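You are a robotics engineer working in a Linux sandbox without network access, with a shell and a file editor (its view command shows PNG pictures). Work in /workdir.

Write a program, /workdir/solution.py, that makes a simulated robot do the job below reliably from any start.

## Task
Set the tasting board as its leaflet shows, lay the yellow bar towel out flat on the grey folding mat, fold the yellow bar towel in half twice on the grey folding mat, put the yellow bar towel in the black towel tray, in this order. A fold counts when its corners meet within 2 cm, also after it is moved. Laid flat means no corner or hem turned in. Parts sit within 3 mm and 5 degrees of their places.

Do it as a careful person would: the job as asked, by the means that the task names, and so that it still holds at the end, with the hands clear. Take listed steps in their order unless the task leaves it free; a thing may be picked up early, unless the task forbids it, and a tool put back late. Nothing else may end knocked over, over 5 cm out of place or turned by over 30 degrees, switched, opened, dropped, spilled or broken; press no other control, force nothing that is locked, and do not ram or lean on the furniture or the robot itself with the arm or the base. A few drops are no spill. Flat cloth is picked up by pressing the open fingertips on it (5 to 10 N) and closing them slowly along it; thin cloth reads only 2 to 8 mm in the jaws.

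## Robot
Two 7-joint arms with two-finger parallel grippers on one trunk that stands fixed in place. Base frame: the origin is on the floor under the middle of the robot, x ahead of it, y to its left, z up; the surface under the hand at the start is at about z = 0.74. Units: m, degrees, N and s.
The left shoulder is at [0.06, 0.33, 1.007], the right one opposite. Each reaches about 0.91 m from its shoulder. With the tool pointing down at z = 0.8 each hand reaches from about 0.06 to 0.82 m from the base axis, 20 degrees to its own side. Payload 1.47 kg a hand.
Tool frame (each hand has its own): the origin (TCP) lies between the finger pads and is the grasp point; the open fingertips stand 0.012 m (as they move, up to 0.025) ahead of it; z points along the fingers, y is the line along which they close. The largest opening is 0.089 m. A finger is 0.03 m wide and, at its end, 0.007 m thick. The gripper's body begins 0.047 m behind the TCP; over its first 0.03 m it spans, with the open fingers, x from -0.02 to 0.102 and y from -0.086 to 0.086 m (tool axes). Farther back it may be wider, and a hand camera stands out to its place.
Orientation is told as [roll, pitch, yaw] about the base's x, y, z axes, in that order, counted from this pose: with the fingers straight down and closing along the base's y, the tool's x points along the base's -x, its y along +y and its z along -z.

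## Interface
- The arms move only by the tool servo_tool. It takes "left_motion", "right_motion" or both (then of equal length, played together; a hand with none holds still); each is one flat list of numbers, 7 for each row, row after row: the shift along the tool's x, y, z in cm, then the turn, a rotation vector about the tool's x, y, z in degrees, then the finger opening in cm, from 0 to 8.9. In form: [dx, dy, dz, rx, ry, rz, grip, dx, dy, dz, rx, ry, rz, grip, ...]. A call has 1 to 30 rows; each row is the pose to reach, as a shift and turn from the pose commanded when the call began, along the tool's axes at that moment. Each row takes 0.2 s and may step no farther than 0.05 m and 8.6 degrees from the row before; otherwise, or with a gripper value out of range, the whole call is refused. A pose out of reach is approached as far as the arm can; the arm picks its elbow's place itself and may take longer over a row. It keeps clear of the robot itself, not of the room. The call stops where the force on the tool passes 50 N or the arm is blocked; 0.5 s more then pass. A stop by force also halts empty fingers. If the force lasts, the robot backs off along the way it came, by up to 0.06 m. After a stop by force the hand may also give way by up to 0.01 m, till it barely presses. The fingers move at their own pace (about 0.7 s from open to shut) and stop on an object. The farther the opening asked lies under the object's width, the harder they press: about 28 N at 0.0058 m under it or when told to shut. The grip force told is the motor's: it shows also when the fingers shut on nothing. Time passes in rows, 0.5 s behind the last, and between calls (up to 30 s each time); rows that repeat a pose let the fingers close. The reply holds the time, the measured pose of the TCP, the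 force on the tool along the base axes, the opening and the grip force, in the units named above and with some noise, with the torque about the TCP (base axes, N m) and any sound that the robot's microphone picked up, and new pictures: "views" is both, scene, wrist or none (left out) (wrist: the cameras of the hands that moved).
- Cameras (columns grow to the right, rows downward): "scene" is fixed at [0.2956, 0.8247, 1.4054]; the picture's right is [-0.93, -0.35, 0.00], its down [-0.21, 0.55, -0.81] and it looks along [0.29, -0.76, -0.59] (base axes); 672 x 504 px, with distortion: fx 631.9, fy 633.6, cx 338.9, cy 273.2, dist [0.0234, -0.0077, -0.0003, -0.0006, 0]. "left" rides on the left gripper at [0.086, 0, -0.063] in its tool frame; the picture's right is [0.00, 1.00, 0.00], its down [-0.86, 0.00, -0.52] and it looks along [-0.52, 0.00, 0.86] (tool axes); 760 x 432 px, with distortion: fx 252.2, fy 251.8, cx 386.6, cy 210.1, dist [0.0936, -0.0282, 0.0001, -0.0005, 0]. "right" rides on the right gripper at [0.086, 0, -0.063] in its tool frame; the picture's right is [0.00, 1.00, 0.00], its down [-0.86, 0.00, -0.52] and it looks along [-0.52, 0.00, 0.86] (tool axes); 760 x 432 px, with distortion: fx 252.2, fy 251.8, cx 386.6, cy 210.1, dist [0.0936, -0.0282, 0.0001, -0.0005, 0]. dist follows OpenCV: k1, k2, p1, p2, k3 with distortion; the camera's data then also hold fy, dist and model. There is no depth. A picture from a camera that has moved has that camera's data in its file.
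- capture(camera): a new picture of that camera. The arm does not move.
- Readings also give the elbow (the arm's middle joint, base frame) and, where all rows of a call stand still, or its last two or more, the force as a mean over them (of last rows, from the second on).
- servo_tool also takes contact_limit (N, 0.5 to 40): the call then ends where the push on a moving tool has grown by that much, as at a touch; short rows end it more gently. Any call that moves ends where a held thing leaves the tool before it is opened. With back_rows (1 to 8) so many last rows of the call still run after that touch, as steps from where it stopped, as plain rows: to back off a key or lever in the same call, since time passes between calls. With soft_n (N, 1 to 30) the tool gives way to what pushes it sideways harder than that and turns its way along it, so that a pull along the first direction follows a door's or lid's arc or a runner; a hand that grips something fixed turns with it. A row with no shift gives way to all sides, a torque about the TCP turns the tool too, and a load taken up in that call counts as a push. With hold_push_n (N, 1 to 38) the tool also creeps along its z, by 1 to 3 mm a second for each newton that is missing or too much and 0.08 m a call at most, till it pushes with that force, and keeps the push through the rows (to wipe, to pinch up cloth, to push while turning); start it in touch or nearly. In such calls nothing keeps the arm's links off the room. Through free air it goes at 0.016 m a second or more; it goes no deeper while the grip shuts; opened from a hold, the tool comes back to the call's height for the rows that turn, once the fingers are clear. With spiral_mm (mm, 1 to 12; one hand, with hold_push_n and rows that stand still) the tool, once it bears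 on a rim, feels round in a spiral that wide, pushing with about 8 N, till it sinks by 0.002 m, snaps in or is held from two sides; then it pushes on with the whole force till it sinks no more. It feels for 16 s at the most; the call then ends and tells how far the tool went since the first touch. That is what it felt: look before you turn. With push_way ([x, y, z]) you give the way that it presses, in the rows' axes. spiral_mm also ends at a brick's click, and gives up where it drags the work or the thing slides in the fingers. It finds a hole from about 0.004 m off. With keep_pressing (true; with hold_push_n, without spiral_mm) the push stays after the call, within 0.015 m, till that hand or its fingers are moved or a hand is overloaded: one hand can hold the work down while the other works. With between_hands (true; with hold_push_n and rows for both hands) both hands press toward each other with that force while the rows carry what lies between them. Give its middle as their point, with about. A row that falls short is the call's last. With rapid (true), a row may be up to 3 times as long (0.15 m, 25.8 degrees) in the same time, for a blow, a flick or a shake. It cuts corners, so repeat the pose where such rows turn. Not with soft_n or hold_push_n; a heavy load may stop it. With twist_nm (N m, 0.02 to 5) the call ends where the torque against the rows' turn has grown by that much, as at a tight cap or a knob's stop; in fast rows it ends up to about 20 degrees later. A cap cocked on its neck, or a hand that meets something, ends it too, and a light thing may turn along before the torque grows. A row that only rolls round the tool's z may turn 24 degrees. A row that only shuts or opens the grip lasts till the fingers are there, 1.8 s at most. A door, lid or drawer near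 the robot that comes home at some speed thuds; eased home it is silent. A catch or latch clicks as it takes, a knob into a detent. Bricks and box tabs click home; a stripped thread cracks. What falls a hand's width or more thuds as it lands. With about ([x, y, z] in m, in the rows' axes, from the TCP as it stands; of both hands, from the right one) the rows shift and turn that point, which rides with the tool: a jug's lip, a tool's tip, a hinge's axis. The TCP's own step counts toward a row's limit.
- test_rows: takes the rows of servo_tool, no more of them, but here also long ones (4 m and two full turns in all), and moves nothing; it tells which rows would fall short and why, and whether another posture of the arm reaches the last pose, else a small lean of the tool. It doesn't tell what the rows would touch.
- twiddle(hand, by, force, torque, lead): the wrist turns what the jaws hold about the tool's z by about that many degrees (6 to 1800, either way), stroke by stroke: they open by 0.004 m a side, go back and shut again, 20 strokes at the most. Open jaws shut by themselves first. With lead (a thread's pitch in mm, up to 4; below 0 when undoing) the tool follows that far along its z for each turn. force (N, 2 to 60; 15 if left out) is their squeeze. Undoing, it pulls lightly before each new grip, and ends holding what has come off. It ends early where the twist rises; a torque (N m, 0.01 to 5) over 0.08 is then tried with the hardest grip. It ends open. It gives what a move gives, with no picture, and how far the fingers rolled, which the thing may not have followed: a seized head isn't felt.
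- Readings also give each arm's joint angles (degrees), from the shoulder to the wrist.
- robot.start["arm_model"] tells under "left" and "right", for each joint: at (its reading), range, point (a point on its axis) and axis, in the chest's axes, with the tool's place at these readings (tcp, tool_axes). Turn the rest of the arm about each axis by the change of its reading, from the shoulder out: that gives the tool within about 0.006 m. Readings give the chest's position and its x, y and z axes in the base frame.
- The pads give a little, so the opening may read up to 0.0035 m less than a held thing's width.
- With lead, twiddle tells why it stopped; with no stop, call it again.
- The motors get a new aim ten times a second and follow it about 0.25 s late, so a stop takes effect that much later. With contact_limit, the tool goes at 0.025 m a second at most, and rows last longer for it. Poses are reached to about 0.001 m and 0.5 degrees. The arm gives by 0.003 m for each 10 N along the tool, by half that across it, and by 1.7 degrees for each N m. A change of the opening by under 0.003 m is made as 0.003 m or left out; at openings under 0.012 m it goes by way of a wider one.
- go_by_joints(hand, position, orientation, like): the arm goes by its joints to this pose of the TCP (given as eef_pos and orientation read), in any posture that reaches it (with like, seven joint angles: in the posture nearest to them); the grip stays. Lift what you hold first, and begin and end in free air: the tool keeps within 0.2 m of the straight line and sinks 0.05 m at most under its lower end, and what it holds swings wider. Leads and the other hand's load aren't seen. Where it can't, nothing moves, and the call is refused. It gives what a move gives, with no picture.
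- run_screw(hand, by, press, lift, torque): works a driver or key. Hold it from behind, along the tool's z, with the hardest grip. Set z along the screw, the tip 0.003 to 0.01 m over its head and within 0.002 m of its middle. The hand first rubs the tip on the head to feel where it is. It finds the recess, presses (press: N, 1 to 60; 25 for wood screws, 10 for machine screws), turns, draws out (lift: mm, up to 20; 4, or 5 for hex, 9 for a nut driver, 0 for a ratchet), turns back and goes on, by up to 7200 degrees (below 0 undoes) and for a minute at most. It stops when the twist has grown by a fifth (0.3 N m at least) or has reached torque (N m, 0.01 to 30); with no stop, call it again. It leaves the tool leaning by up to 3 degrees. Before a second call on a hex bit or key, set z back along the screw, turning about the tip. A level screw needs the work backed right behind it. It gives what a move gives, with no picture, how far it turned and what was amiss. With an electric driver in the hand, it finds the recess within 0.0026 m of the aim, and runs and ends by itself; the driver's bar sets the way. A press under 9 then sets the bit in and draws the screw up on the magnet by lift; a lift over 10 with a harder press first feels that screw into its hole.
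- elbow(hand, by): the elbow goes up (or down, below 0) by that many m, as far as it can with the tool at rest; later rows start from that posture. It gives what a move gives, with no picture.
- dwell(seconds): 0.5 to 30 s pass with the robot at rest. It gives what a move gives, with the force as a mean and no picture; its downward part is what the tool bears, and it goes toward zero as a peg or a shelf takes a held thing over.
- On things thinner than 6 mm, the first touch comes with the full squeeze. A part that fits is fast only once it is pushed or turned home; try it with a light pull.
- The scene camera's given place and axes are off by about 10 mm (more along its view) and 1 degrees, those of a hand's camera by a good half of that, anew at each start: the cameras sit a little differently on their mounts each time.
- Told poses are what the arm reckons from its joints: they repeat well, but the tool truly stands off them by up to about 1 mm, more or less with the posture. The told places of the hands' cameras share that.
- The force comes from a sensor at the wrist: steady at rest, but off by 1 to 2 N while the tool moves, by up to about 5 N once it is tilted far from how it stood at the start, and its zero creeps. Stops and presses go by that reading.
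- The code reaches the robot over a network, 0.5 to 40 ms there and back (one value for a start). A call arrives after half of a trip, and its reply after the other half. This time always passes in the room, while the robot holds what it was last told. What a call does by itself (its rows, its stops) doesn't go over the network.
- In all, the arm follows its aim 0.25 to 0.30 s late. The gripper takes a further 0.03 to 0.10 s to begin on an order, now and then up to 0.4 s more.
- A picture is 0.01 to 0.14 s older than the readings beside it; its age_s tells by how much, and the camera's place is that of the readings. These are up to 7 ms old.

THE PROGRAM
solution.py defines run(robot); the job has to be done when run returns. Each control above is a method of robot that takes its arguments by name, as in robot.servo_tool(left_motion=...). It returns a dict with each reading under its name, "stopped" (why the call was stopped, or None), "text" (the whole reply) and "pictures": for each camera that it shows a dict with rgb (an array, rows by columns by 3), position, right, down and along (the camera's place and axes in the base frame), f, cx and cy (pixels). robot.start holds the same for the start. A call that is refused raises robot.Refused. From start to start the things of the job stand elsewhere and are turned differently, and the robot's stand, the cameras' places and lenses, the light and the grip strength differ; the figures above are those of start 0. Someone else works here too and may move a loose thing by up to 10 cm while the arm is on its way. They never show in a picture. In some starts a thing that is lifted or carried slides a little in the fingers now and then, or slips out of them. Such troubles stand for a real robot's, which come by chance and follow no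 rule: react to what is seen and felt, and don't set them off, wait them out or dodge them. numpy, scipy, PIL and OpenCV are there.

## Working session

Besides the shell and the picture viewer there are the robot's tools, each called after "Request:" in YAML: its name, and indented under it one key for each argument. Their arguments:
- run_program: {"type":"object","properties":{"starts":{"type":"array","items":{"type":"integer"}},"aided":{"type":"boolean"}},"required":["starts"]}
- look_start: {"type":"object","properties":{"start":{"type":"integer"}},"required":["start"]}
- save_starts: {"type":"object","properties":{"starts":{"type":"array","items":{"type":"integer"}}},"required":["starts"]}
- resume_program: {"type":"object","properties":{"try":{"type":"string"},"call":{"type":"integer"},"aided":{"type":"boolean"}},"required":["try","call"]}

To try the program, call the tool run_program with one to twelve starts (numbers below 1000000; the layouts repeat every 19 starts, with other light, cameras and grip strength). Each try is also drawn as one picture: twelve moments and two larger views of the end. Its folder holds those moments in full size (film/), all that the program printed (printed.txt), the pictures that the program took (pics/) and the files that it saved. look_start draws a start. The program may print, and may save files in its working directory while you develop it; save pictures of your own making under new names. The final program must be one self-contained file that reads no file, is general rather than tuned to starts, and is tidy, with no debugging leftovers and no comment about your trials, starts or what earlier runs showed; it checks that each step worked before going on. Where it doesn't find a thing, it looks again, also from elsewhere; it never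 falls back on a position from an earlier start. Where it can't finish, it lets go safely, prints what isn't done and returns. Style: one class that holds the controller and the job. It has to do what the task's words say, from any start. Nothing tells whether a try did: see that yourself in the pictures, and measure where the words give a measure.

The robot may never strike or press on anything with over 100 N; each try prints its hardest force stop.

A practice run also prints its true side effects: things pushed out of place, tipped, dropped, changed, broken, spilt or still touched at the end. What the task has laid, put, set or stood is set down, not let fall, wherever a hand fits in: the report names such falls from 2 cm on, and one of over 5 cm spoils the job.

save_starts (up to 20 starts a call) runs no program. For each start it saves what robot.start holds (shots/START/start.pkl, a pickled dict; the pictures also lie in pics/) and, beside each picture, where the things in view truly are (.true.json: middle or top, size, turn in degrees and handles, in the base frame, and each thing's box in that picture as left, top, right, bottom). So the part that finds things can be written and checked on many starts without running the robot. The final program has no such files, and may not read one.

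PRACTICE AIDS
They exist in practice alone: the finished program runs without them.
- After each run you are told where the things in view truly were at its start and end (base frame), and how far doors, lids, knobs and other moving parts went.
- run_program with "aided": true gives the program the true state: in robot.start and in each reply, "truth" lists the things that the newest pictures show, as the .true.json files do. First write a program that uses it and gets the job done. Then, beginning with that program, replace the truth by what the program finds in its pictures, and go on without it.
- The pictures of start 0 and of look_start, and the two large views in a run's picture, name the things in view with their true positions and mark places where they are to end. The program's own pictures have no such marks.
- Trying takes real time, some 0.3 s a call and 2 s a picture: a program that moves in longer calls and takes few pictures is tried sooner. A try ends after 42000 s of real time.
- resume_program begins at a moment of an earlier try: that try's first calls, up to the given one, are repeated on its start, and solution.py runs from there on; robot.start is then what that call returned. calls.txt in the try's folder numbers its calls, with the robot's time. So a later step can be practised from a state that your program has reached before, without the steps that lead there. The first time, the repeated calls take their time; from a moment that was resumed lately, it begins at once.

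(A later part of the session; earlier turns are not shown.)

```bash
cd /workdir && cat src/50_cloth.py src/60_towel.py
```

```text
    # ------------------------------------------------------------------ seeing the towel

    def chart(self, view, height=0.003):
        """The towel as a view shows it, seen from above: maps of cloth, stripe and what is shown, and its outline."""
        def blur(image, size):
            return cv2.GaussianBlur(image.astype(np.float32), (0, 0), size / CELL)

        things = self.others() + [({'solids': [block(0.13, 0.055, 0, 0.024)]}, self.board)]
        shown = self.level(view, view['free'] & ~self.shadow(view, things, 0), TOWEL_AREA, height, CELL) > 0.99
        red, green, blue = cv2.split(self.level(view, view['image'], TOWEL_AREA, height, CELL))
        tint = blur((1.8 * green - 0.8 * red - blue) / (red + green + 20), 0.001) * (red > 0.9 * green) * shown
        yellow = ramp(tint / np.maximum(ndimage.maximum_filter(blur(tint, 0.003), 21), 0.11), 0.25, 0.75)
        glare = (np.minimum(red, green) > 250) & (yellow > 0.3)
        core = ndimage.binary_opening((yellow > 0.9) | glare, iterations=2)
        near = blur(core, 0.008)
        light = np.minimum(*(colour * near / (blur(colour * core, 0.008) + 1e-3) for colour in (red, green)))
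        stripe = ramp(light, 0.8, 0.96) * (1 - yellow) * (near > 0.03) * shown
        labels, count = ndimage.label(ndimage.binary_closing(yellow + stripe > 0.5, iterations=2))
        inside = ndimage.binary_erosion(labels, iterations=3) & (stripe > 0.8)
        sizes = np.minimum(*(ndimage.sum(part, labels, range(1, count + 1)) * CELL ** 2 for part in (core, 6 * inside)))
        if not count or sizes.max() < 0.002:
            return None
        cloth = ndimage.binary_fill_holes(labels == sizes.argmax() + 1)
        rim, clear = cloth & ~ndimage.binary_erosion(cloth), ndimage.binary_erosion(shown, iterations=2)
        return {'cloth': cloth, 'stripe': np.float32(stripe * cloth), 'area': cloth.sum() * CELL ** 2,
                'rim': self.places(rim), 'free rim': self.places(rim & clear), 'middle': self.places(cloth).mean(0),
                'whole': clear[rim].mean() > 0.97}

    @staticmethod
    def places(mask):
        return np.argwhere(mask) * CELL + np.array(TOWEL_AREA)[:, 0]

    def read(self, chart, layer, points):
        return self.sample(chart[layer], ((points - np.array(TOWEL_AREA)[:, 0]) / CELL)[..., ::-1])

    def corners(self, chart):
        """The towel's own corners that lie open, told from folds by how the stripes end; the surest first.

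        Each has its tip, the headings of its long and short hem, and a score.
        """
        def mean(layer, start, end, offsets):
            return np.max([self.read(chart, layer, ends[:, None] + np.linspace((start, v), (end, v), 7) @ axes).mean(1)
                           for v in offsets], 0)

        stripe = cv2.GaussianBlur(chart['stripe'], (0, 0), 1.5)
        slope = (cv2.Sobel(stripe, -1, 0, 1) + 1j * cv2.Sobel(stripe, -1, 1, 0)) ** 2
        grain = np.degrees(np.angle(-ndimage.gaussian_filter(slope, 4)))[stripe > 0.7] / 2
        longs = np.tile(np.r_[grain, grain + 180], 2)
        shorts = longs + np.repeat((90, -90), len(longs) // 2)
        axes = np.stack([unit(longs).T, unit(shorts).T], 1)
        ends = np.tile(self.places(stripe > 0.7), (4, 1)) - 0.022 * axes[:, 0]
        if not len(ends):
            return []
        scores = np.prod([ramp(mean(layer, *lines), wrong, right) for layer, wrong, right, *lines in CORNER], 0)
        beyond = mean('cloth', -0.016, -0.008, [0, 0.02]), mean('cloth', 0.005, 0.05, [-0.032])
        scores *= 1 - 0.7 * abs(beyond[0] - beyond[1])
        corners = []
        while scores.max() > 0.2:
            i = scores.argmax()
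            near = norm(ends - ends[i], axis=1) < 0.03
            tip = ends[near & (scores > 0.8 * scores[i]) & ((axes * axes[i]).sum((1, 2)) > 1.8)].mean(0) - 0.0145 * axes[i, 1]
            on_top = min(beyond[0][i], beyond[1][i]) > 0.5
            corners.append({'tip': tip if on_top else self.tip(chart, tip, (longs[i] + shorts[i]) / 2, 0.025),
                            'long': longs[i], 'short': shorts[i], 'score': scores[i], 'on top': on_top})
            scores[near] = 0
        return corners

    @staticmethod
    def tip(chart, near, inward, radius):
        """The point of the outline near a place that stands out farthest against a heading."""
        rim = chart['rim'][norm(chart['rim'] - near, axis=1) < radius]
        if not len(rim):
            return near
        depth = rim @ unit(inward)
        return rim[depth < depth.min() + 0.002].mean(0) - 0.002 * unit(inward)

    @staticmethod
    def edge(chart, near, inward, rim='free rim'):
        """Where the outline crosses a heading within 3 cm of a place."""
        depth, aside = ((chart[rim] - near) @ unit(way) for way in (inward, inward + 90))
        depth = depth[(abs(depth) < 0.03) & (abs(aside) < 0.015)]
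        if len(depth) < 4:
            raise Mishap('the towel is not where it was')
        return near + (np.median(depth) - CELL / 2) * unit(inward)

    def end(self, chart, corner, inset):
        """The point of the short edge at a corner that lies that far from the long hem."""
        along = 0.03 * unit(corner['long'])
        hem = self.edge(chart, corner['tip'] + along, corner['short'])
        return self.edge(chart, hem - along + inset * unit(corner['short']), corner['long'], 'rim')

    def peak(self, chart, inward):
        """The outline's foremost point against a heading, as a corner, with how much blunter than square it is."""
        tip = self.tip(chart, chart['middle'], inward, 1)
        blunt = np.ptp(chart['rim'][(chart['rim'] - tip) @ unit(inward) < 0.01] @ unit(inward + 90)) / 2 - 0.01
        return {'tip': tip, 'long': inward + 45, 'short': inward - 45, 'blunt': blunt,
                'score': ramp(blunt, 0.06, 0), 'on top': False}

    def quad(self, chart):
        """The four corners of the outline: near left, far left, far right, near right."""
        turn = wrap(cv2.minAreaRect(chart['rim'].astype(np.float32))[2], 90)
        corners = [self.peak(chart, turn + inward) for inward in (-45, -135, 135, 45)]
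        for i, corner in enumerate(corners):
            sides = sorted((corners[k]['tip'] - corner['tip'] for k in (i - 1, i - 3)), key=norm)
            corner.update(short=heading(sides[0]), long=heading(sides[1]), score=max(corner['score'], 0.6))
        return corners

    def likely_corners(self, chart):
        """The corners that show as such, and the points of the outline, which may be corners that are rolled up."""
        if min(abs(self.misfit(chart, *sides)).max() for sides in ((BREADTH, LENGTH), (LENGTH, BREADTH))) < 0.05:
            return self.quad(chart)
        corners = [{**corner, 'score': corner['score'] ** (4 if corner['on top'] else 0.6)} for corner in self.corners(chart)]
        corners = [corner for corner in corners if corner['score'] > 0.66]
        for peak in sorted((self.peak(chart, inward) for inward in range(0, 360, 10)), key=lambda peak: peak['blunt']):
            if all(norm(peak['tip'] - corner['tip']) > 0.05 for corner in corners):
                known = any(norm(peak['tip'] - tip) < 0.045 for tip in self.laid_corners)
                peak['score'] *= 0.9 if known else 0.4
                corners += [peak, {**peak, 'long': peak['short'], 'short': peak['long']}]
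        return corners

    def misfit(self, chart, breadth, length):
        """How far the outline's sides and area are from those of a rectangle that lies across the robot's front."""
        tips = np.array([corner['tip'] for corner in self.quad(chart)])
        sides = norm(tips - np.roll(tips, -1, 0), axis=1)
        bulge = (chart['area'] - cv2.contourArea(tips.astype(np.float32))) / length
        return np.r_[sides - (breadth, length, breadth, length), bulge]

    def see_close(self, hand, height=0.003):
        """Chart what the hand's camera shows of the towel."""
        chart = self.chart(self.look(hand), height)
        if chart is None:
            raise Mishap('the towel is not where it was')
        return chart

    def look_down(self, hand, xy, height=1.1):
        """A view from above of a place, with the other hand out of the way."""
        offset = xy - (0.1, 0) - SHOULDER[hand]
        over = aim(SHOULDER[hand] + offset * min(1, 0.68 / norm(offset)), height, 180 * SIDE[hand], (25, 0))
        self.travel({**REST, hand: over}, grip=OPEN)
        return self.look(hand)

    def see_towel(self, near, height=0.003):
        """Chart the whole towel. It is looked for near a place first, then all over the table."""
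        for place in (near, *(self.mat[:2, 3] + shift for shift in ((0.2, 0), (0, 0), (0.15, -0.25), (0.15, 0.3)))):
            for _ in range(3):
                view = self.look_down(RIGHT if place[1] < 0.1 else LEFT, place)
                if not self.fit_board([view], slide=4):
                    self.note('board moved?')
                    self.survey([])
                chart = self.chart(view, height)
                if chart is None:
                    break
                if chart['whole'] or norm(chart['middle'] - place) < 0.03:
                    return chart
                place = chart['middle']
        raise RuntimeError('cannot find the towel')

    def find_tray(self):
        """Find the tray: where it was last or beyond the board, else all around there."""
        near = self.board[:2, 3] + (0.2, 0.05) if self.tray is None else self.tray[:2, 3]
        for shift in ((0, 0), (0, 0.12), (0, -0.12), (-0.1, 0.25), (0.1, -0.25)):
            pose = self.find_flat([self.look_down(LEFT, near + shift)], TRAY, 0.3)
            if pose is not None:
                self.tray = pose
                return
        raise RuntimeError('cannot find the tray')

    def calibrate_right(self):
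        """Fit the right hand's camera to the board and the mat, as the left one has found them."""
        views = []
        for *shift, yaw, lean in ((0.1, 0.06, -90, 0), (0.08, -0.05, -180, 20), (0.12, 0.14, -180, 25), (0.1, -0.08, -270, 0)):
            self.travel({**REST, RIGHT: aim(self.mat[:2, 3] + shift, 1.07, yaw, (lean, 0))}, grip=OPEN)
            views.append(self.look(RIGHT))
        lines = [carry(pose, line) for shape, pose in ((BOARD, self.board), (MAT, self.mat)) for line in shape['lines']]
        self.calibrate(views, {'solids': [], 'step': 0.006, 'lines': lines}, np.eye(4), np.zeros(6))

    # ------------------------------------------------------------------ handling cloth

    def holds(self, hand):
        return self.grip[hand] == 0 and self.width(hand) > 0.0008

    def clear_way(self, hand):
        self.travel({other: REST[other] for other in HANDS if other != hand})

    def hover(self, spots, width, clear=0.93):
        """Bring hands over their (place, yaw), at a height for a close look."""
        if not self.travel({hand: aim(xy, 0.86, yaw) for hand, (xy, yaw) in spots.items()}, clear, width):
            raise Mishap('a hand does not reach the towel')

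    def touch_down(self, spots, width):
        """Set the fingertips of each hand on the cloth at its (place, yaw)."""
        def fingers(hand, up):
            return aim(spots[hand][0], TABLE + tip_length(width) + up, spots[hand][1])

        self.move({hand: [fingers(hand, 0.06), fingers(hand, 0.025)] for hand in spots}, grip=width)
        for hand in spots:
            if norm(self.pose(hand)[:2] - spots[hand][0]) > 0.005 or not self.feel(hand, fingers(hand, -0.01), 2):
                raise Mishap('a hand does not reach the towel')

    def work_fingers(self, outward, widths, **options):
        """Take the fingers through some openings. Toward a hand's heading, only the finger on that side moves."""
        self.play({hand: [(self.shifted(hand, (0, 0) if way is None else (width - widths[0]) / 2 * unit(way)), width)
                          for width in widths] for hand, way in outward.items()}, **options)

    def gather(self, spots, span, force, outward=None):
        """Press the open fingertips on the cloth and close them slowly along it."""
        self.touch_down(spots, span)
        self.work_fingers(dict.fromkeys(spots, outward), (span, *np.linspace(span, 0.013, int(span / 0.007)), 0, 0, 0),
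                          hold_push_n=force)
        self.move({hand: [self.shifted(hand, up=0.008)] for hand in spots}, rest=1)
        self.note('gather', [round(self.width(hand) * 1000, 1) for hand in spots])
        return min(map(self.width, spots))

    def pinch(self, hand, edge, inward, yaw, depth, force):
        """Pin the cloth with one fingertip, that deep inside an edge, and sweep the edge up to it with the other."""
        span = depth + 0.01
        return self.gather({hand: (edge + (depth - span / 2) * unit(inward), yaw)}, span, force, inward + 180)

    def release(self, outward, span=0.05):
        """Open toward each hand's heading, so that the pinched cloth springs flat, and rise."""
        self.work_fingers(outward, (0, *np.linspace(0.013, span, 4), span, span))
        self.move({hand: [self.shifted(hand, up=0.08)] for hand in outward}, pace=0.02)

    def slide(self, hand, xy, shift, force):
        """Press the open fingertips on the towel at a place, and shift it as it lies."""
        spot = {hand: (xy, easy_yaw(hand, xy) + wrap(heading(shift) - easy_yaw(hand, xy), 180))}
        self.clear_way(hand)
        self.hover(spot, 0.06)
        self.touch_down(spot, 0.06)
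        self.play(self.steps({hand: [self.told[hand], self.shifted(hand, shift)]}, pace=0.008), hold_push_n=force)
        self.go(hand, self.shifted(hand, up=0.08), pace=0.02)

    def sweep(self, ways, **options):
        """Move hands that hold the towel. If one loses it they go on; False once neither has it."""
        for _ in range(3):
            if self.move(ways, **options) or not any(map(self.holds, ways)):
                break
            lead = next(iter(ways))
            last = np.argmin([norm(pose[:3] - self.told[lead][:3]) for pose in ways[lead]])
            ways = {hand: way[min(last + 1, len(way) - 1):] for hand, way in ways.items()}
        return any(map(self.holds, ways))

    def let_go(self):
        """Set down whatever the hands hold, and draw them back."""
        for hand in HANDS:
            if self.holds(hand) or (self.held and hand == LEFT):
                self.go(hand, aim(self.told[hand], max(min(self.told[hand][2], 0.87), 0.78), self.told[hand][3]), pace=0.02)
                self.feel(hand, aim(self.told[hand], 0.76, self.told[hand][3]), 2)
                self.go(hand, grip=0.06, rest=4)
        self.held = None
        self.travel(REST)

    # ------------------------------------------------------------------ laying the towel out

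    def board_end(self):
        """How far to the right the board reaches."""
        return carry(self.board, rectangle(0.1275, 0.0525, 0))[:, 1].min()

    def towel_place(self):
        """The middle of the open towel's place on the mat, clear of the board."""
        x, y = self.mat[:2, 3]
        return vec(x, np.clip(self.board_end() - 0.235, y - 0.038, y))

    def make_room(self):
        """Nudge the board to the left if it covers the towel's place on the mat: by under 5 cm, where that will do."""
        def fingers(past, z):
            end = self.board[:2, 3] - 0.1275 * unit(way)
            return aim(end + (past - 0.02) * unit(way), z, way, 20 * unit(way))

        for _ in range(3):
            lack = self.mat[1, 3] + 0.225 - self.board_end()
            if lack < 0.03:
                return
            way = 90 + wrap(heading(self.board[:2, 0]) - 90, 180)
            self.travel({**REST, LEFT: fingers(-0.03, 0.88)}, grip=0.06)
            there = self.fit_board([self.look(LEFT)], slide=4)
            if there:
                self.go(LEFT, fingers(-0.015, TABLE + 0.0285), pace=0.02)
                self.feel(LEFT, fingers(max(min(lack, 0.044), lack - 0.046), TABLE + 0.0285), 15)
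                self.go(LEFT, fingers(-0.015, 0.79), fingers(-0.015, 0.9))
            self.set_board()
            if there and self.board_end() > self.mat[1, 3] + 0.17:
                return
        raise RuntimeError('the board covers the mat')

    def has_room(self, hand, xy, spare=0.0):
        """Whether the hand can pinch at this place, clear of the tray and the board."""
        gaps = [(abs(carry(np.linalg.inv(pose), (*xy, TABLE))[:2]) - half).max()
                for pose, half in ((self.tray, (0.12, 0.155)), (self.board, (0.14, 0.08)))]
        return min(gaps) > 0 and 0.17 < norm(xy - SHOULDER[hand]) < REACH + spare and xy[0] > self.mat[0, 3] - 0.19

    def pair_plan(self, pair):
        """How to lift the towel by two corners, and what that is worth.

        The plan names the hem between them, the hand that goes first, how far it draws the other corner
        into reach, the hand that still falls short if any, and each hand's first and last yaw.
        """
        line = pair[LEFT]['tip'] - pair[RIGHT]['tip']
        swing = wrap(90 - heading(line))
        arms = [np.linspace(SHOULDER[hand], pair[hand]['tip'], 20) for hand in HANDS]
        worth = pair[LEFT]['score'] * pair[RIGHT]['score'] * (1 - abs(swing) / 900) * (abs(swing) < 125)
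        worth *= ramp(norm(arms[0][:, None] - arms[1], axis=2).min(), 0.08, 0.14)
        for hem, length, gain in (('long', LENGTH, 3), ('short', BREADTH, 1.2)):
            if all(corner['score'] > 0.4 and abs(wrap(corner[hem] - heading(-SIDE[hand] * line))) < 20
                   for hand, corner in pair.items()):
                worth *= gain if abs(norm(line) - length) < 0.06 else 0.5
        worth *= 0.5 if norm(line) > LENGTH + 0.03 else 1
        hem = 'long' if norm(line) > 0.3 else 'short'
        first, second = sorted(HANDS, key=lambda hand: pair[hand]['tip'][0])
        draws = np.outer(np.arange(0, 0.09 if norm(line) > 0.25 else 0.01, 0.01), SIDE[first] * unit(heading(line)))
        far = norm(pair[second]['tip'] + draws - SHOULDER[second], axis=1)
        draw = draws[np.maximum(far, REACH - 0.004).argmin()]
        short = first if norm(pair[first]['tip'] - SHOULDER[first]) > REACH else second if far.min() > REACH else None
        yaws = {}
        for hand, corner in pair.items():
            easy = easy_yaw(hand, corner['tip'])
            bend = 90 * np.sign(wrap(corner[hem] - diagonal(corner)))
            turn = swing + wrap(-135 * SIDE[hand] - diagonal(corner) - bend - swing)
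            last = min(vec(225, 45)[:1 + (hem == 'long')] * SIDE[hand], key=lambda last: abs(last - turn - easy))
            yaws[hand] = last - turn, last
            worth *= (abs(last - turn - easy) < 160) * (0.93 if bend * SIDE[hand] > 0 else 1)
        return {'worth': worth * (0.8 if short else 1), 'pair': pair, 'hem': hem, 'order': (first, second),
                'draw': draw, 'short': short, 'yaws': yaws}

    def take_corner(self, hand, corner, yaw, slack=0.03):
        """Pinch a corner, after a close look that finds it within some slack of its place."""
        inward = diagonal(corner)
        for depth in (0.036, 0.042):
            self.hover({hand: (corner['tip'] + 0.012 * unit(inward), yaw)}, depth + 0.01, clear=0.93 * (depth < 0.04))
            chart = self.see_close(hand)
            tips = [self.tip(chart, corner['tip'], inward, slack + 0.02)]
            if corner['on top']:
                tips = [seen['tip'] for seen in self.corners(chart) if abs(wrap(seen['long'] - corner['long'])) < 30]
            tips = [tip for tip in tips if norm(tip - corner['tip']) < slack]
            self.note('corner', hand, corner['tip'], tips)
            if not tips:
                break
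            if self.pinch(hand, tips[0], inward, yaw, depth, 5) > 0.0016:
                return
            self.release({hand: inward + 180})
        raise Mishap('a corner of the towel is missed')

    def take_pair(self, plan):
        """Pinch a corner with each hand. The first one makes way for the second, or draws it into reach."""
        pair, (first, second) = plan['pair'], plan['order']
        line = pair[first]['tip'] - pair[second]['tip']
        away = unit(heading(line))
        self.clear_way(first)
        self.take_corner(first, pair[first], plan['yaws'][first][0])
        taken = self.shifted(first)
        if norm(line) < 0.25:
            self.go(first, aim(taken[:2] + 0.02 * away, 0.78, taken[3], -30 * away))
        else:
            self.go(first, self.shifted(first, plan['draw'], 0.015), pace=0.015)
        try:
            self.take_corner(second, {**pair[second], 'tip': pair[second]['tip'] + plan['draw']},
                             plan['yaws'][second][0], 0.03 + 0.7 * norm(plan['draw']))
        except Mishap:
            self.travel({second: REST[second]})
            self.go(first, taken, pace=0.015)
            self.release({first: diagonal(pair[first]) + 180})
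            raise

    def tauten(self, hang, gap):
        """Draw the hands apart till the hem between them pulls. Returns the gap at which it is just slack."""
        def pull():
            return (self.reading['right_force'][1] - self.reading['left_force'][1]) / 2

        slack = pull()
        while gap < LENGTH + 0.03 and all(map(self.holds, HANDS)) and pull() - slack < 0.7:
            gap += 0.006
            self.move({hand: [hang(hand, gap)] for hand in HANDS}, rest=2)
        self.note('taut', gap, pull() - slack)
        return gap - 0.002 - 0.002 * np.clip(pull() - slack, 0, 4)

    def spread(self, yaws, hem):
        """Lift the towel by what the hands hold till it hangs free, and draw it down flat toward the robot."""
        def station(hand, gap, share):
            """A hand's pose on the slope, from 1 at its top to 0 at its end."""
            x, y = self.towel_place()
            if hem == 'long':
                drop, lean, end = 0.255, 28, (x - 0.11, y)
            else:
                drop, lean, end = 0.38, 60, (max(0.28, x - 0.15), min(y + 0.05, -0.13))
            back, up, lean = (np.interp(share, (0, 0.1, 0.8, 0.95, 1), values) for values in (
                (0, 0.03, drop - 0.025, drop + 0.06, drop + 0.06), (0.008, 0.025, drop - 0.035, drop + 0.01, drop + 0.03),
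                (0, 0, 0.9 * lean, lean, lean)))
            inward = 12 * (hem == 'short') * min(1, 5 * up)
            return aim(vec(*end) + (back, SIDE[hand] * gap / 2), 0.766 + up, yaws[hand], (lean, -SIDE[hand] * inward))

        def lift(hand, share, rise):
            start, end = self.told[hand], station(hand, gap, 1)
            pose = start + (end - start) * (share, share, rise, share, rise, share)
            if len(yaws) == 2:
                line = self.told[LEFT][:2] - self.told[RIGHT][:2]
                turned = unit(heading(line) + share * wrap(90 - heading(line))) * (norm(line) + share * (gap - norm(line)))
                pose[:2] += SIDE[hand] / 2 * (turned - (1 - share) * line - share * vec(0, gap))
            return pose

        gap = 0.2 if hem == 'short' else min(norm(self.told[LEFT][:2] - self.told[RIGHT][:2]), 0.35)
        course = (0, 0.2), (0.15, 0.65), (0.4, 0.85), (0.7, 0.95), (1, 1)
        if not self.sweep({hand: [lift(hand, *knot) for knot in course] for hand in yaws}, pace=0.03, rest=4):
            return
        if all(map(self.holds, HANDS)):
            gap = self.tauten(lambda hand, gap: station(hand, gap, 1), gap)
            hem = 'long' if gap > 0.32 else 'short'
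        if self.sweep({hand: [station(hand, gap, share) for share in (1, 0.95, 0.8, 0.1, 0)] for hand in yaws}, pace=0.03):
            self.release({hand: 135 * SIDE[hand] for hand in yaws if self.holds(hand)})

    def inside(self, chart, hand):
        """The places well inside the outline that a hand can work at; any in its reach if none is clear of things."""
        depth = ndimage.distance_transform_edt(chart['cloth']) * CELL
        places = self.places(depth > min(0.035, 0.7 * depth.max()))[::10]
        places = places[norm(places - SHOULDER[hand], axis=1) < REACH]
        roomy = [self.has_room(hand, place) for place in places]
        return places[roomy] if any(roomy) else places

    def shove(self, chart, hand, tip):
        """Slide the towel as it lies till a corner is in the hand's reach."""
        way = heading(SHOULDER[hand] - tip)
        shift = (norm(SHOULDER[hand] - tip) - REACH + 0.015) * unit(way)
        xy = min(self.inside(chart, hand), key=lambda place: norm(place - tip - 0.06 * unit(way)), default=None)
        if xy is None:
            return self.fetch(chart)
        self.slide(hand, xy, shift, 6)
        self.laid_corners = [corner + shift for corner in self.laid_corners]

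    def fetch(self, chart):
        """Pick the towel up anywhere with one hand, and draw it out on the mat."""
        hand = LEFT if chart['middle'][1] > 0 else RIGHT
        places = self.inside(chart, hand)
        if not len(places):
            raise RuntimeError('the towel is out of reach')
        spot = {hand: (places[self.dice.integers(len(places))], 225 * SIDE[hand])}
        self.clear_way(hand)
        self.hover(spot, 0.05)
        self.gather(spot, 0.05, 6)
        self.spread({hand: 225 * SIDE[hand]}, 'short')

    def stroke(self, corner, under):
        """Smooth a curled corner outward with shut fingers. One that curls under is first rolled inward."""
        def fingers(depth, up):
            return aim(corner['tip'] + depth * unit(inward), TABLE + tip_length(0) + up, yaw)

        inward = diagonal(corner)
        hand = LEFT if corner['tip'][1] > self.mat[1, 3] else RIGHT
        yaw = easy_yaw(hand, corner['tip']) + wrap(inward + 90 - easy_yaw(hand, corner['tip']), 180)
        self.travel({**REST, hand: fingers(0.004 if under else 0.045, 0.06)}, grip=0)
        if under:
            self.go(hand, fingers(0.004, 0.02), pace=0.02)
            self.feel(hand, fingers(0.025, -0.008), 2)
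            up = self.told[hand][2] - fingers(0, 0)[2]
            self.play(self.steps({hand: [fingers(0.035, up), fingers(0.012 - corner['blunt'], up)]}, pace=0.005), hold_push_n=3)
        else:
            self.go(hand, fingers(0.045, 0.006), pace=0.02)
            self.go(hand, fingers(0.002, 0.006), pace=0.006)
            self.feel(hand, fingers(0.002, -0.01), 5)
        self.go(hand, self.shifted(hand, up=0.06), pace=0.02)

    def lies_open(self, chart, slack):
        """Whether the whole towel lies along the mat and on it."""
        tips = np.array([(*corner['tip'], TABLE) for corner in self.quad(chart)])
        beyond = abs(carry(np.linalg.inv(self.mat), tips)[:, :2]) - (0.17, 0.245)
        return abs(self.misfit(chart, BREADTH, LENGTH)).max() < slack and beyond.max() < 0.012

    def open_further(self, chart, chance):
        """Take one step toward the open towel; chance is how much the choice of corners is left to the dice."""
        corners = self.likely_corners(chart)
        self.note('corners', [(c['tip'], round(float(c['score']), 2)) for c in corners[:6]])
        pairs = [dict(zip(HANDS, two)) for two in itertools.permutations(corners, 2)]
        plans = [self.pair_plan(pair) for pair in pairs
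                 if all(self.has_room(hand, corner['tip'], 0.07) for hand, corner in pair.items())]
        plan = max(plans, key=lambda plan: plan['worth'] * (1 - chance * self.dice.random()), default={'worth': 0})
        if plan['worth'] < 0.05:
            self.note('fetch')
            return self.fetch(chart)
        self.note('pair', {k: v for k, v in plan.items() if k != 'pair'}, [c['tip'] for c in plan['pair'].values()])
        if plan['short']:
            return self.shove(chart, plan['short'], plan['pair'][plan['short']]['tip'])
        self.take_pair(plan)
        self.spread({hand: plan['yaws'][hand][1] for hand in HANDS}, plan['hem'])
        self.laid_corners = [self.told[hand][:2] for hand in HANDS if plan['pair'][hand]['score'] > 0.6]

    def lay_out(self):
        """Lay the towel out flat on the mat and return its chart.

        A pinched corner stays curled, which hardly shows from above if it stands up, so those on the right are always stroked.
        """
        strokes = 0
        for turn in itertools.count():
            chart = self.see_towel(self.towel_place() + (0.12, 0.03))
            if self.board_end() < self.mat[1, 3] + 0.17:
                self.make_room()
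            curled = {i: corner for i, corner in enumerate(self.quad(chart))
                      if corner['blunt'] > (0.0035, 0.006, 0.012)[strokes] or i > 1 and not strokes}
            self.note('flat?', 'blunt', vec(*[c['blunt'] for c in self.quad(chart)]) * 1000, 'misfit', self.misfit(chart, BREADTH, LENGTH) * 1000)
            if self.lies_open(chart, 0.018) and not curled:
                return chart
            if turn == 11:
                raise RuntimeError('the towel does not lie flat')
            try:
                if self.lies_open(chart, 0.035) and curled and strokes < 2:
                    strokes += 1
                    for i, corner in curled.items():
                        self.stroke(corner, (i == 0) == (strokes == 1))
                else:
                    strokes = 0
                    self.open_further(chart, 0.8 * ramp(turn, 3, 8))
            except Mishap as error:
                self.note('mishap', error)
                self.let_go()
```

```bash
cd /workdir && cat dev/x.py && cat tmp/x.sh tmp/mk.sh tmp/st2.py && cat solution.py | tail -30
```

```text
# helpers for aided experiments
KNOWN={}
def T(tag='',cam='scene'):
    out=j.robot.r.capture(camera=cam); j.robot.save('capture',{'camera':cam},out)
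    for t in out['truth']: KNOWN[t['name']]=t
    t=KNOWN['yellow bar towel']; c=np.array(t['own_corners'])
    d=[norm(c[a]-c[b]) for a,b in ((0,1),(3,2),(0,3),(1,2),(0,2),(1,3))]
    log('#%d %s'%(j.robot.n-1,tag),str(np.round(c*1000).astype(int).tolist()).replace(' ',''),'top',int(t['top_z']*1000),'open',t['lies_open'],'d',*[int(x*1000) for x in d],'w %.1f %.1f'%(j.width(LEFT)*1000,j.width(RIGHT)*1000))
    return c
import glob,os
def pick(first,options):
    "the option for this run, by the number of run folders"
    n=max(int(os.path.basename(d)[:3]) for d in glob.glob('/workdir/runs/[0-9]*'))
    if not os.path.basename(os.getcwd()).startswith('%03d'%n): n+=1
    P=options[(n-first)%len(options)]; log('P',n,P); return P
import pickle
def restore(run,idx):
    "take over what the job knew at a capture of an earlier try"
    j.__dict__.update(pickle.load(open('/workdir/runs/%s/rec/state_%04d.pkl'%(run,idx),'rb')))
START=int(os.getcwd().split('start')[-1]) if 'start' in os.getcwd() else 0
def quick():
    "to the flat towel, without setting the board"
    j.travel({RIGHT: REST[RIGHT]}); j.survey([]); Job.set_board=lambda s:s.survey([]); j.make_room(); j.find_tray(); j.calibrate_right()

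def D(tag):
    "corner offsets from their mean"
    out=j.robot.r.capture(camera='scene'); j.robot.save('capture',{'camera':'scene'},out)
    for t in out['truth']: KNOWN[t['name']]=t
    c=np.array(KNOWN['yellow bar towel']['own_corners']); m=c.mean(0); m[2]=c[:,2].min()
    log('#%d %s'%(j.robot.n-1,tag),np.round(m*1000).astype(int),str(np.round((c-m)*1000).astype(int).tolist()).replace(' ',''),'max',int(norm(c[:,None]-c,axis=2).max()*1000),'w %.1f %.1f'%(j.width(LEFT)*1000,j.width(RIGHT)*1000))
def S(tag,way):
    "top half's offset from the bottom half, along and to the left of a heading; and within halves"
    out=j.robot.r.capture(camera='scene'); j.robot.save('capture',{'camera':'scene'},out)
    for t in out['truth']: KNOWN[t['name']]=t
    c=np.array(KNOWN['yellow bar towel']['own_corners']); m=c.mean(0); R=np.c_[unit(way),unit(way+90)]
    r=(c-m)[:,:2]@R*1000
    tr=KNOWN.get('black towel tray',{}).get('centre',[0,0])
    log('#%d S %s'%(j.robot.n-1,tag),np.round(m*1000).astype(int),'al',np.round(r[:,0]).astype(int),'lat',np.round(r[:,1]).astype(int),'z',np.round((c[:,2]-TABLE)*1000).astype(int),'max',int(norm(c[:,None]-c,axis=2).max()*1000),'w %.1f %.1f'%(j.width(LEFT)*1000,j.width(RIGHT)*1000),'F',np.round(j.reading['left_force'],1),'tray',tr[:2])
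    return r
def logged_sweep():
    plain=Job.sweep
    def sweep(s,ways,**kw):
        (hand,poses),=ways.items()
        for k in range(0,len(poses),14):
            ok=plain(s,{hand:poses[k:k+14]},**{**kw,'rest':1}); S('tow',s.told[hand][3]-90)
        return ok
    Job.sweep=sweep
def Z(tag):
    out=j.robot.r.capture(camera='scene'); j.robot.save('capture',{'camera':'scene'},out)
    c=np.array([t for t in out['truth'] if 'own_corners' in t and 'towel' in t['name']][0]['own_corners'])
    log('#%d Z %s'%(j.robot.n-1,tag),str(np.round((c-(0,0,TABLE))*1000).astype(int).tolist()).replace(' ',''),'d',*[int(norm(c[a]-c[b])*1000) for a,b in ((0,1),(3,2),(0,3),(1,2),(0,2),(1,3))])
    return c
def over(hand,tip,inward,width,turn=0):
    yaw=easy_yaw(hand,tip)+wrap(inward+90+turn-easy_yaw(hand,tip),180)
    return lambda depth,up,w=width,side=0: aim(tip+depth*unit(inward)+side*unit(inward+90),TABLE+tip_length(w)+up,yaw)
def peek(hand,f):
    j.go(hand,f(.01,.07),rest=1); j.look(hand)
def iron(hand,tip,inward,force,depth=.012,secs=3):
    f=over(hand,tip,inward,0); j.travel({hand:f(.05,.06)},clear=0,grip=0)
    j.go(hand,f(.05,.006),pace=.02); j.go(hand,f(depth,.006),pace=.006); j.feel(hand,f(depth,-.01),3)
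    j.play({hand:[(j.told[hand],0)]*int(secs*5)},hold_push_n=force); j.go(hand,j.shifted(hand,up=.03),pace=.01); peek(hand,f)
def rub(hand,tip,inward,force,start=.05,end=-.01):
    f=over(hand,tip,inward,0); j.travel({hand:f(start,.06)},clear=0,grip=0)
    j.go(hand,f(start,.01),pace=.02); j.feel(hand,f(start,-.01),2); up=j.told[hand][2]-f(0,0)[2]
    j.play(j.steps({hand:[f(end,up)]},pace=.004),hold_push_n=force); j.go(hand,j.shifted(hand,up=.03),pace=.01); peek(hand,f)
def spreadf(hand,tip,inward,force,pin=.045,w0=.015,w1=.06):
    "the inner finger pins, the outer one strokes outward"
    f=over(hand,tip,inward,w0); j.travel({hand:f(pin-w0/2,.06)},clear=0,grip=w0)
    j.go(hand,f(pin-w0/2+.02,.008),f(pin-w0/2,.008),pace=.01); j.feel(hand,f(pin-w0/2,-.01),2); up=j.told[hand][2]-f(0,0)[2]
    j.play({hand:[(f(pin-w/2,up,w),w) for w in (w0,w0,*np.linspace(w0,w1,10),w1)]},hold_push_n=force); j.go(hand,j.shifted(hand,up=.03),pace=.01); peek(hand,f)
# x.sh < trial text : makes solution.py
cd /workdir; { printf "import sys; sys.path.insert(0,'/workdir/dev')\nimport dbg  # %s\nTEXT=r'''\n" "$(cat src/*.py dev/x.py | md5sum | cut -c1-8)"; cat; printf "'''\ndef run(robot): dbg.trial(robot,TEXT)\n"; } > solution.py
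# stub that runs src/ with recording; the checksum tells versions apart
cd /workdir; cat src/*.py > /tmp/m.py; python tmp/lint.py || exit 1
printf "import sys; sys.path.insert(0,'/workdir/dev')\nimport dbg  # %s\ndef run(robot): dbg.launch(robot)\n" "$(md5sum < /tmp/m.py | cut -c1-8)" > solution.py
import sys,re,glob
for d in sorted(glob.glob('/workdir/runs/'+sys.argv[1]+'*')):
    L=open(d+'/log.txt').read().split('\n'); out=[]; tow=[]
    for l in L:
        l=re.sub(r'(\.\d)\d+',r'\1',re.sub(r'\s+',' ',l.split(' F [')[0])).replace('[ ','[')
        if l.startswith('V'): print('==',d[-3:],l)
        elif ' S tow' in l: tow.append('%s/%s'%(l.split('max ')[1].split()[0],l.split(' w ')[1].split()[0]))
        elif ' S ' in l: print('   ',l.split(' S ')[1].split(' w ')[0])
        elif ' hems ' in l: print('    hems',l.split('] ')[1])
        elif 'towed' in l: print('    tow',*tow); tow=[]
        elif re.search('mishap|PRINT|Error|!!|board moved',l): print('   ',l[:120])
import sys; sys.path.insert(0,'/workdir/dev')
import dbg  # e889bcc1
TEXT=r'''
NIP,Job.THICK=((.034,.005),(.034,.0065),(.042,.005),(.042,.0065))[START%4]; log('V',NIP,Job.THICK)
quick(); chart=j.fold_twice(); S('folded',90)
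tow=Job.tow
def towing(s,way,knots):
    plain=Job.sweep; logged_sweep()
    try: return tow(s,way,knots)
    finally: Job.sweep=plain
Job.tow=towing
try: j.stow(chart)
finally: S('end',90)
'''
def run(robot): dbg.trial(robot,TEXT)
```

```bash
cd /workdir && python tmp/st2.py 117; python tmp/st2.py 115 | head -60
```

```text
== 424 V 0.0 0.0
    folded [490 -116 745] al [-1 -3 2 2] lat [0 -1 0 0] z [7 5 4 3] max 5
    hems 92.7 5.0 -0.5 6.5 4.7
    tow 8/4.4 8/4.4 13/3.9 21/3.9 30/3.9 41/3.9 43/3.9 33/3.9 21/3.9 18/3.9 17/3.9
    end [793 345 746] al [3 -1 6 -8] lat [1 2 -2 -2] z [8 8 5 5] max 13
== 425 V 0.0 0.0
    folded [487 -40 749] al [3 -14 8 4] lat [4 -5 4 -3] z [9 14 1 13] max 27
    hems 93.2 6.5 -0.5 4.0 3.6
    tow 22/2.9 31/2.0 33/2.0 44/1.6 60/1.6 95/1.6 155/1.6 163/1.6 165/1.6
    end [672 377 752] al [41 32 -121 47] lat [2 0 -6 2] z [10 16 12 12] max 168
== 426 V 0.0 0.0
    folded [490 -102 747] al [3 -3 1 1] lat [0 0 0 1] z [11 10 6 1] max 10
    hems 92.3 5.0 -0.6 9.6 9.2
     t457 mishap not all layers of the towel are caught
    hems 90.0 5.0 -0.3 6.7 6.5
    tow 44/6.5 44/6.5 46/6.5 45/6.5 46/6.5 48/6.5 46/6.5 44/6.5 50/6.5 53/6.5
    end [740 380 749] al [3 0 0 -4] lat [-3 0 1 2] z [13 12 6 5] max 11
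== 427 V 0.0 0.0
    folded [488 -9 748] al [1 -2 0 0] lat [1 2 -1 -3] z [12 10 8 1] max 11
    hems 92.2 6.5 -0.4 6.1 3.5
    tow 24/3.2 19/2.9 23/2.9 28/2.9 29/2.9 29/2.9 29/2.9 30/2.9 27/2.9 22/2.9
    end [787 450 750] al [5 1 -1 -6] lat [0 1 0 -2] z [15 14 5 5] max 15
== 428 V 0.0 0.0
    folded [487 1 751] al [4 -10 3 2] lat [-1 8 -2 -4] z [26 5 11 1] max 26
    hems 93.3 5.0 -1.5 7.0 7.0
    tow 51/6.6 53/6.6 50/6.6 49/6.6 46/6.2 48/6.2 54/6.2 55/6.2 58/6.2
    end [743 455 752] al [-1 -6 5 1] lat [4 1 -2 -2] z [27 10 6 5] max 22
== 429 V 0.0 0.0
    folded [489 -97 748] al [2 -1 -1 -1] lat [0 4 -2 -3] z [14 9 6 1] max 13
    hems 91.5 6.5 -1.3 4.0 3.2
    tow 26/3.2 23/3.2 27/2.9 29/2.9 26/2.9 28/2.9 28/2.9 30/2.9 23/2.9
    end [740 352 750] al [5 1 -2 -5] lat [-1 3 -1 -2] z [15 14 6 5] max 14
== 430 V 0.0 0.0
    folded [488 -48 750] al [-1 -5 2 4] lat [0 2 -1 0] z [16 14 9 1] max 15
    hems 92.4 5.0 -0.1 7.7 7.7
    tow 31/7.7 33/7.3 32/7.3 32/7.3 32/7.3 32/7.3 33/7.3 31/7.3 33/7.3
    end [688 421 755] al [-3 -5 5 3] lat [-3 -1 0 3] z [24 22 7 5] max 20
== 431 V 0.0 0.0
    folded [485 -49 748] al [0 -7 5 3] lat [-1 10 -4 -6] z [19 4 6 2] max 19
    hems 92.6 6.5 -1.3 7.6 7.6
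    tow 40/7.1 46/6.9 48/6.9 49/6.9 49/6.9 50/6.9 53/6.9 55/6.9 52/6.9 47/7.1
    end [739 410 750] al [1 1 3 -3] lat [0 3 -1 -2] z [18 9 6 5] max 13
== 432 V 0.0 0.0
    folded [490 -95 747] al [0 -4 2 1] lat [2 -1 -1 -1] z [12 9 8 1] max 11
    hems 93.5 5.0 -0.9 4.0 4.0
    tow 54/4.0 48/4.0 53/4.0 59/4.0 77/4.0 88/4.0 68/4.0 74/4.0 76/4.0 76/4.0
    end [757 326 748] al [22 17 18 -57] lat [6 8 0 -13] z [14 7 5 6] max 82
== 433 V 0.0 0.0
    folded [488 -92 750] al [-4 -5 4 6] lat [-1 1 0 -1] z [19 8 8 7] max 15
    hems 94.3 6.5 -1.0 4.6 3.2
    tow 23/2.4 22/2.4 22/2.4 21/2.4 21/2.4 21/2.4 40/2.4 56/2.4 57/2.4 57/2.4
    end [692 379 747] al [19 3 14 -36] lat [1 1 2 -3] z [8 10 5 6] max 55
== 434 V 0.0 0.0
    folded [490 -93 746] al [2 -7 2 4] lat [2 -3 1 0] z [8 6 7 1] max 12
    hems 91.1 5.0 -0.2 4.3 4.3
    tow 54/4.3 60/4.3 66/4.3 74/4.3 97/4.3 112/4.3 94/4.3 79/4.3 84/4.3
    end [744 333 756] al [31 14 26 -71] lat [4 1 8 -14] z [11 5 10 37] max 106
== 435 V 0.0 0.0
    folded [489 -99 745] al [2 1 -1 -3] lat [0 0 -2 0] z [14 3 2 1] max 13
    hems 94.0 6.5 -0.5 5.9 3.7
    tow 23/3.1 30/3.1 35/3.1 38/3.1 37/3.1 40/3.1 41/3.1 39/3.1 35/3.1 34/3.1
    end [740 347 746] al [14 2 -3 -12] lat [0 -1 1 1] z [6 5 6 5] max 26
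== 412 V aside 0.0
    hems 93.9 0.0 -0.0 3.2
    tow 24/3.2 27/3.2 26/3.2 26/3.2 26/3.2 28/3.2 29/3.2 25/3.2 22/3.2
    end [742 402 750] al [3 2 0 -5] lat [-1 0 2 -2] z [15 13 6 5] max 12
== 413 V aside 0.0
     t303 mishap a corner of the towel is missed
    hems 92.8 0.0 -0.8 4.6
    tow 32/1.9 35/1.9 73/1.9 91/1.9 152/1.9 204/1.9 227/1.9 279/1.9 318/1.9
    hems 84.0 0.0 3.0 0.4
     t698 mishap not all layers of the towel are caught
    hems 84.1 0.0 3.1 0.0
     t722 mishap not all layers of the towel are caught
    hems 84.3 0.0 3.0 1.9
     t748 mishap not all layers of the towel are caught
    hems 84.0 0.0 17.5 0.0
     t775 mishap not all layers of the towel are caught
    PRINT Not done: put the towel in the tray (the towel is not in the tray).
    end [695 175 745] al [143 138 -137 -144] lat [-9 -19 16 13] z [13 5 1 1] max 288
== 414 V aside 0
    hems 93.7 0.0 -0.7 2.9
     t644 mishap not all layers of the towel are caught
    hems 94.1 0.0 -0.8 2.9
     t675 mishap not all layers of the towel are caught
    hems 94.4 0.0 -0.8 2.3
     t705 mishap not all layers of the towel are caught
    hems 95.4 0.0 -0.8 2.3
     t735 mishap not all layers of the towel are caught
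    hems 97.5 0.0 -0.7 2.9
     t765 mishap not all layers of the towel are caught
    PRINT Not done: put the towel in the tray (the towel is not in the tray).
    end [483 -127 743] al [7 -6 0 -1] lat [-3 -8 5 6] z [2 7 3 1] max 16
== 415 V aside 0.0
    hems 95.3 0.0 -0.8 5.3
    tow 22/3.1 27/3.1 26/3.1 25/3.1 25/2.9 27/2.9 40/2.9 33/2.9 34/2.9
    end [720 343 746] al [10 8 2 -19] lat [3 6 1 -8] z [10 5 5 5] max 31
== 416 V aside 0.0
    hems 95.1 0.0 -0.7 3.3
    tow 22/3.3 22/3.3 22/3.3 21/3.3 20/3.3 23/3.3 20/3.3 21/3.3 22/3.3
    end [704 358 751] al [2 2 -2 -3] lat [1 1 -1 -1] z [17 11 10 5] max 13
== 417 V aside 0
    PRINT Not done: lay out and fold the towel; put the towel in the tray (the towel does not lie flat).
    end [424 -90 744] al [-205 -197 206 197] lat [-142 126 141 -125] z [3 10 1 1] max 499
== 418 V aside 0.0
    #282 !! ['left hand out of reach, approached as far as the arm can: row 7 (row 7: the arm is stretched; short by 0.0 m a
    hems 92.9 0.0 -0.5 3.5
    tow 25/3.2 27/3.2 29/3.2 26/3.2 26/3.2 24/3.2 26/3.2 29/3.2 28/3.2 28/3.2
    end [769 303 751] al [4 2 -2 -3] lat [2 1 -2 -1] z [16 12 10 5] max 13
== 419 V aside 0.0
    hems 92.3 0.0 -0.4 3.6
    tow 29/3.2 30/3.2 29/3.2 29/3.2 27/3.2 28/3.2 29/3.2 32/3.2 29/3.2
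    end [700 356 754] al [3 -1 -2 -2] lat [-2 0 0 1] z [23 19 10 5] max 18
== 420 V aside 0
    hems 93.0 0.0 -0.6 3.5
    tow 18/3.2 13/3.2 16/3.2 15/3.2 20/3.2 22/3.2 17/3.2 17/3.2 13/3.2 14/3.2
    end [731 348 747] al [3 3 0 -4] lat [-1 1 0 0] z [12 6 6 5] max 9
== 421 V aside 0.0
    hems 93.0 0.0 -0.7 1.6
     t693 mishap not all layers of the towel are caught
    hems 92.9 0.0 -0.7 3.6
    tow 34/3.2 35/3.2 34/3.2 32/3.2 29/3.2 34/3.2 39/3.2 36/3.2 32/3.2
```

```bash
cd /workdir && cat dev/dbg.py | head -90; ls runs | tail -50 | tr '\n' ' '; ls runs/091_start386 runs/091_start386/rec | tail -30 | tr '\n' ' '
```

```text
"Records every call so that a try can be replayed offline."
import pickle, numpy as np, os, glob, traceback, time
np.set_printoptions(precision=3,suppress=True,linewidth=220)
def log(*a):
    with open('log.txt','a') as f: print(*[round(x,3) if isinstance(x,float) else x for x in a],file=f)
class Rec:
    def __init__(s,r):
        s.r=r; s.Refused=r.Refused; s.start=r.start; s.n=0; os.makedirs('rec',exist_ok=True); s.save('start',{},r.start)
    job=None
    def save(s,name,kw,out):
        pickle.dump((name,kw,dict(out)),open('rec/%04d_%s.pkl'%(s.n,name),'wb'))
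        if s.job and name=='capture': pickle.dump({k:v for k,v in s.job.__dict__.items() if k not in('robot','reading')},open('rec/state_%04d.pkl'%s.n,'wb'))
        s.n+=1
    def __getattr__(s,name):
        def f(**kw):
            out=getattr(s.r,name)(**kw); s.save(name,kw,out)
            if name=='capture':
                t=[t for t in out.get('truth') or [] if 'towel' in t['name'] and 'own_corners' in t]
                if t:
                    c=np.array(t[0]['own_corners']); d=[np.linalg.norm(c[a]-c[b]) for a,b in ((0,1),(3,2),(0,3),(1,2),(0,2),(1,3))]
                    t=[str(np.round(c*1000).astype(int).tolist()).replace(' ',''),'top',int(t[0]['top_z']*1000),'open',t[0]['lies_open'],'d',*[int(x*1000) for x in d]]
                log('#%d look'%(s.n-1),kw['camera'],*t)
            elif name=='servo_tool':
                ex=[l for l in out['text'].split('\n') if ':' not in l or len(l)>110]
                if ex and 'as much as was asked' not in ex[0] and 'contact_limit' not in kw: log('#%d !!'%(s.n-1),str(ex)[:300])
            elif name=='test_rows' and 'short' in out['text']: log('#%d test'%(s.n-1),out['text'].replace('\n',' ')[:400])
            return out
        return f
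def launch(robot,step=None):
    src=''.join(open(f).read() for f in sorted(glob.glob('/workdir/src/*.py'))); open('main.py','w').write(src)
    g={}; exec(compile(src,'main.py','exec'),g); g['Job'].note=lambda s,*a:log('  t%.0f'%s.reading['time_s'],*a); g['print']=lambda *a:(log('PRINT',*a),print(*a))
    try:
        r=Rec(robot); j=r.job=g['Job'](r)
        if step: step(j,g)
        else: j.run()
    except Exception as e: log(traceback.format_exc()); print('EXC',repr(e)[:100])
def trial(robot,text):
    "Run the text with src and dev/x.py in its namespace; j is the job."
    def step(j,g):
        g.update(j=j,log=log); exec(compile(open('/workdir/dev/x.py').read(),'x.py','exec'),g); exec(compile(text,'trial','exec'),g)
    launch(robot,step)
101_start386 102_start386 103_start386 104_start386 105_start386 106_start386 107_start386 108_start386 109_start386 110_start386 111_start400 111_start401 111_start402 111_start403 111_start404 111_start405 111_start406 111_start407 111_start408 111_start409 111_start410 111_start411 112_start386 113_start386 114_start386 115_start412 115_start413 115_start414 115_start415 115_start416 115_start417 115_start418 115_start419 115_start420 115_start421 115_start422 115_start423 116_start406 117_start424 117_start425 117_start426 117_start427 117_start428 117_start429 117_start430 117_start431 117_start432 117_start433 117_start434 117_start435 state_0069.pkl state_0076.pkl state_0088.pkl state_0090.pkl state_0102.pkl state_0104.pkl state_0111.pkl state_0113.pkl state_0115.pkl state_0116.pkl state_0127.pkl state_0129.pkl state_0137.pkl state_0139.pkl state_0141.pkl state_0142.pkl state_0145.pkl state_0152.pkl state_0156.pkl state_0163.pkl state_0165.pkl state_0173.pkl state_0175.pkl state_0177.pkl state_0178.pkl state_0181.pkl state_0189.pkl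 state_0193.pkl state_0200.pkl state_0202.pkl 
```

```bash
cd /workdir && for d in runs/117_*; do echo $d $(grep 'S folded' $d/log.txt | cut -c1-12) $(grep -m1 'S folded' $d/log.txt | sed 's/.*tray//') $(ls $d/rec | grep state | tr -d 'state_.pkl' | tail -12 | tr '\n' ' '); done; tail -5 runs/117_start432/calls.txt; cat tmp/pics.py
```

```text
runs/117_start424 #157 S folde [0, 0] 0173 0175 0177 0179 0181 0183 0185 0187 0189 0193 0195 0196
runs/117_start425 #226 S folde [0, 0] 0242 0244 0246 0248 0250 0252 0254 0258 0260 0268 0270 0271
runs/117_start426 #190 S folde [0, 0] 0221 0223 0225 0227 0229 0231 0233 0235 0237 0241 0243 0244
runs/117_start427 #175 S folde [0, 0] 0189 0191 0193 0195 0197 0199 0201 0203 0205 0210 0213 0214
runs/117_start428 #180 S folde [0, 0] 0191 0193 0195 0197 0199 0201 0203 0205 0207 0212 0214 0215
runs/117_start429 #174 S folde [0, 0] 0186 0188 0190 0192 0194 0196 0198 0200 0202 0206 0208 0209
runs/117_start430 #164 S folde [0, 0] 0176 0178 0180 0182 0184 0186 0188 0190 0192 0196 0198 0199
runs/117_start431 #155 S folde [0, 0] 0168 0170 0172 0174 0176 0178 0180 0182 0184 0189 0191 0192
runs/117_start432 #164 S folde [0, 0] 0178 0180 0182 0184 0186 0188 0190 0192 0194 0198 0200 0201
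runs/117_start433 #184 S folde [0, 0] 0199 0201 0203 0205 0207 0209 0211 0213 0215 0220 0222 0223
runs/117_start434 #166 S folde [0, 0] 0178 0180 0182 0184 0186 0188 0190 0192 0194 0198 0200 0201
runs/117_start435 #164 S folde [0, 0] 0178 0180 0182 0184 0186 0188 0190 0192 0194 0198 0200 0201
197 421.9 s servo_tool
198 421.9 s capture
199 423.0 s servo_tool
200 423.1 s capture
201 423.4 s capture
import sys,glob,pickle,cv2,numpy as np
# pics.py out cols scale crop|- dir:idx,idx ...
out,cols,sc,crop=sys.argv[1],int(sys.argv[2]),float(sys.argv[3]),sys.argv[4]; ims=[]
for a in sys.argv[5:]:
    d,ix=a.split(':')
    for i in ix.split(','):
        n,kw,o=pickle.load(open(glob.glob('/workdir/runs/%s/rec/%04d*'%(d,int(i)))[0],'rb')); im=o['pictures'][kw['camera']]['rgb'][:,:,::-1]
        if crop!='-': c=list(map(int,crop.split(','))); im=im[c[1]:c[3],c[0]:c[2]]
        im=cv2.resize(im,None,fx=sc,fy=sc,interpolation=cv2.INTER_CUBIC if sc>1 else cv2.INTER_AREA); cv2.putText(im,d.split('t')[-1]+' #'+i,(4,16),0,.5,(0,0,255),1); ims.append(im)
H=max(i.shape[0] for i in ims);W=max(i.shape[1] for i in ims); o=np.zeros(((len(ims)+cols-1)//cols*H,cols*W,3),np.uint8)
for k,i in enumerate(ims): o[k//cols*H:k//cols*H+i.shape[0],k%cols*W:k%cols*W+i.shape[1]]=i
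cv2.imwrite(out,o)
```

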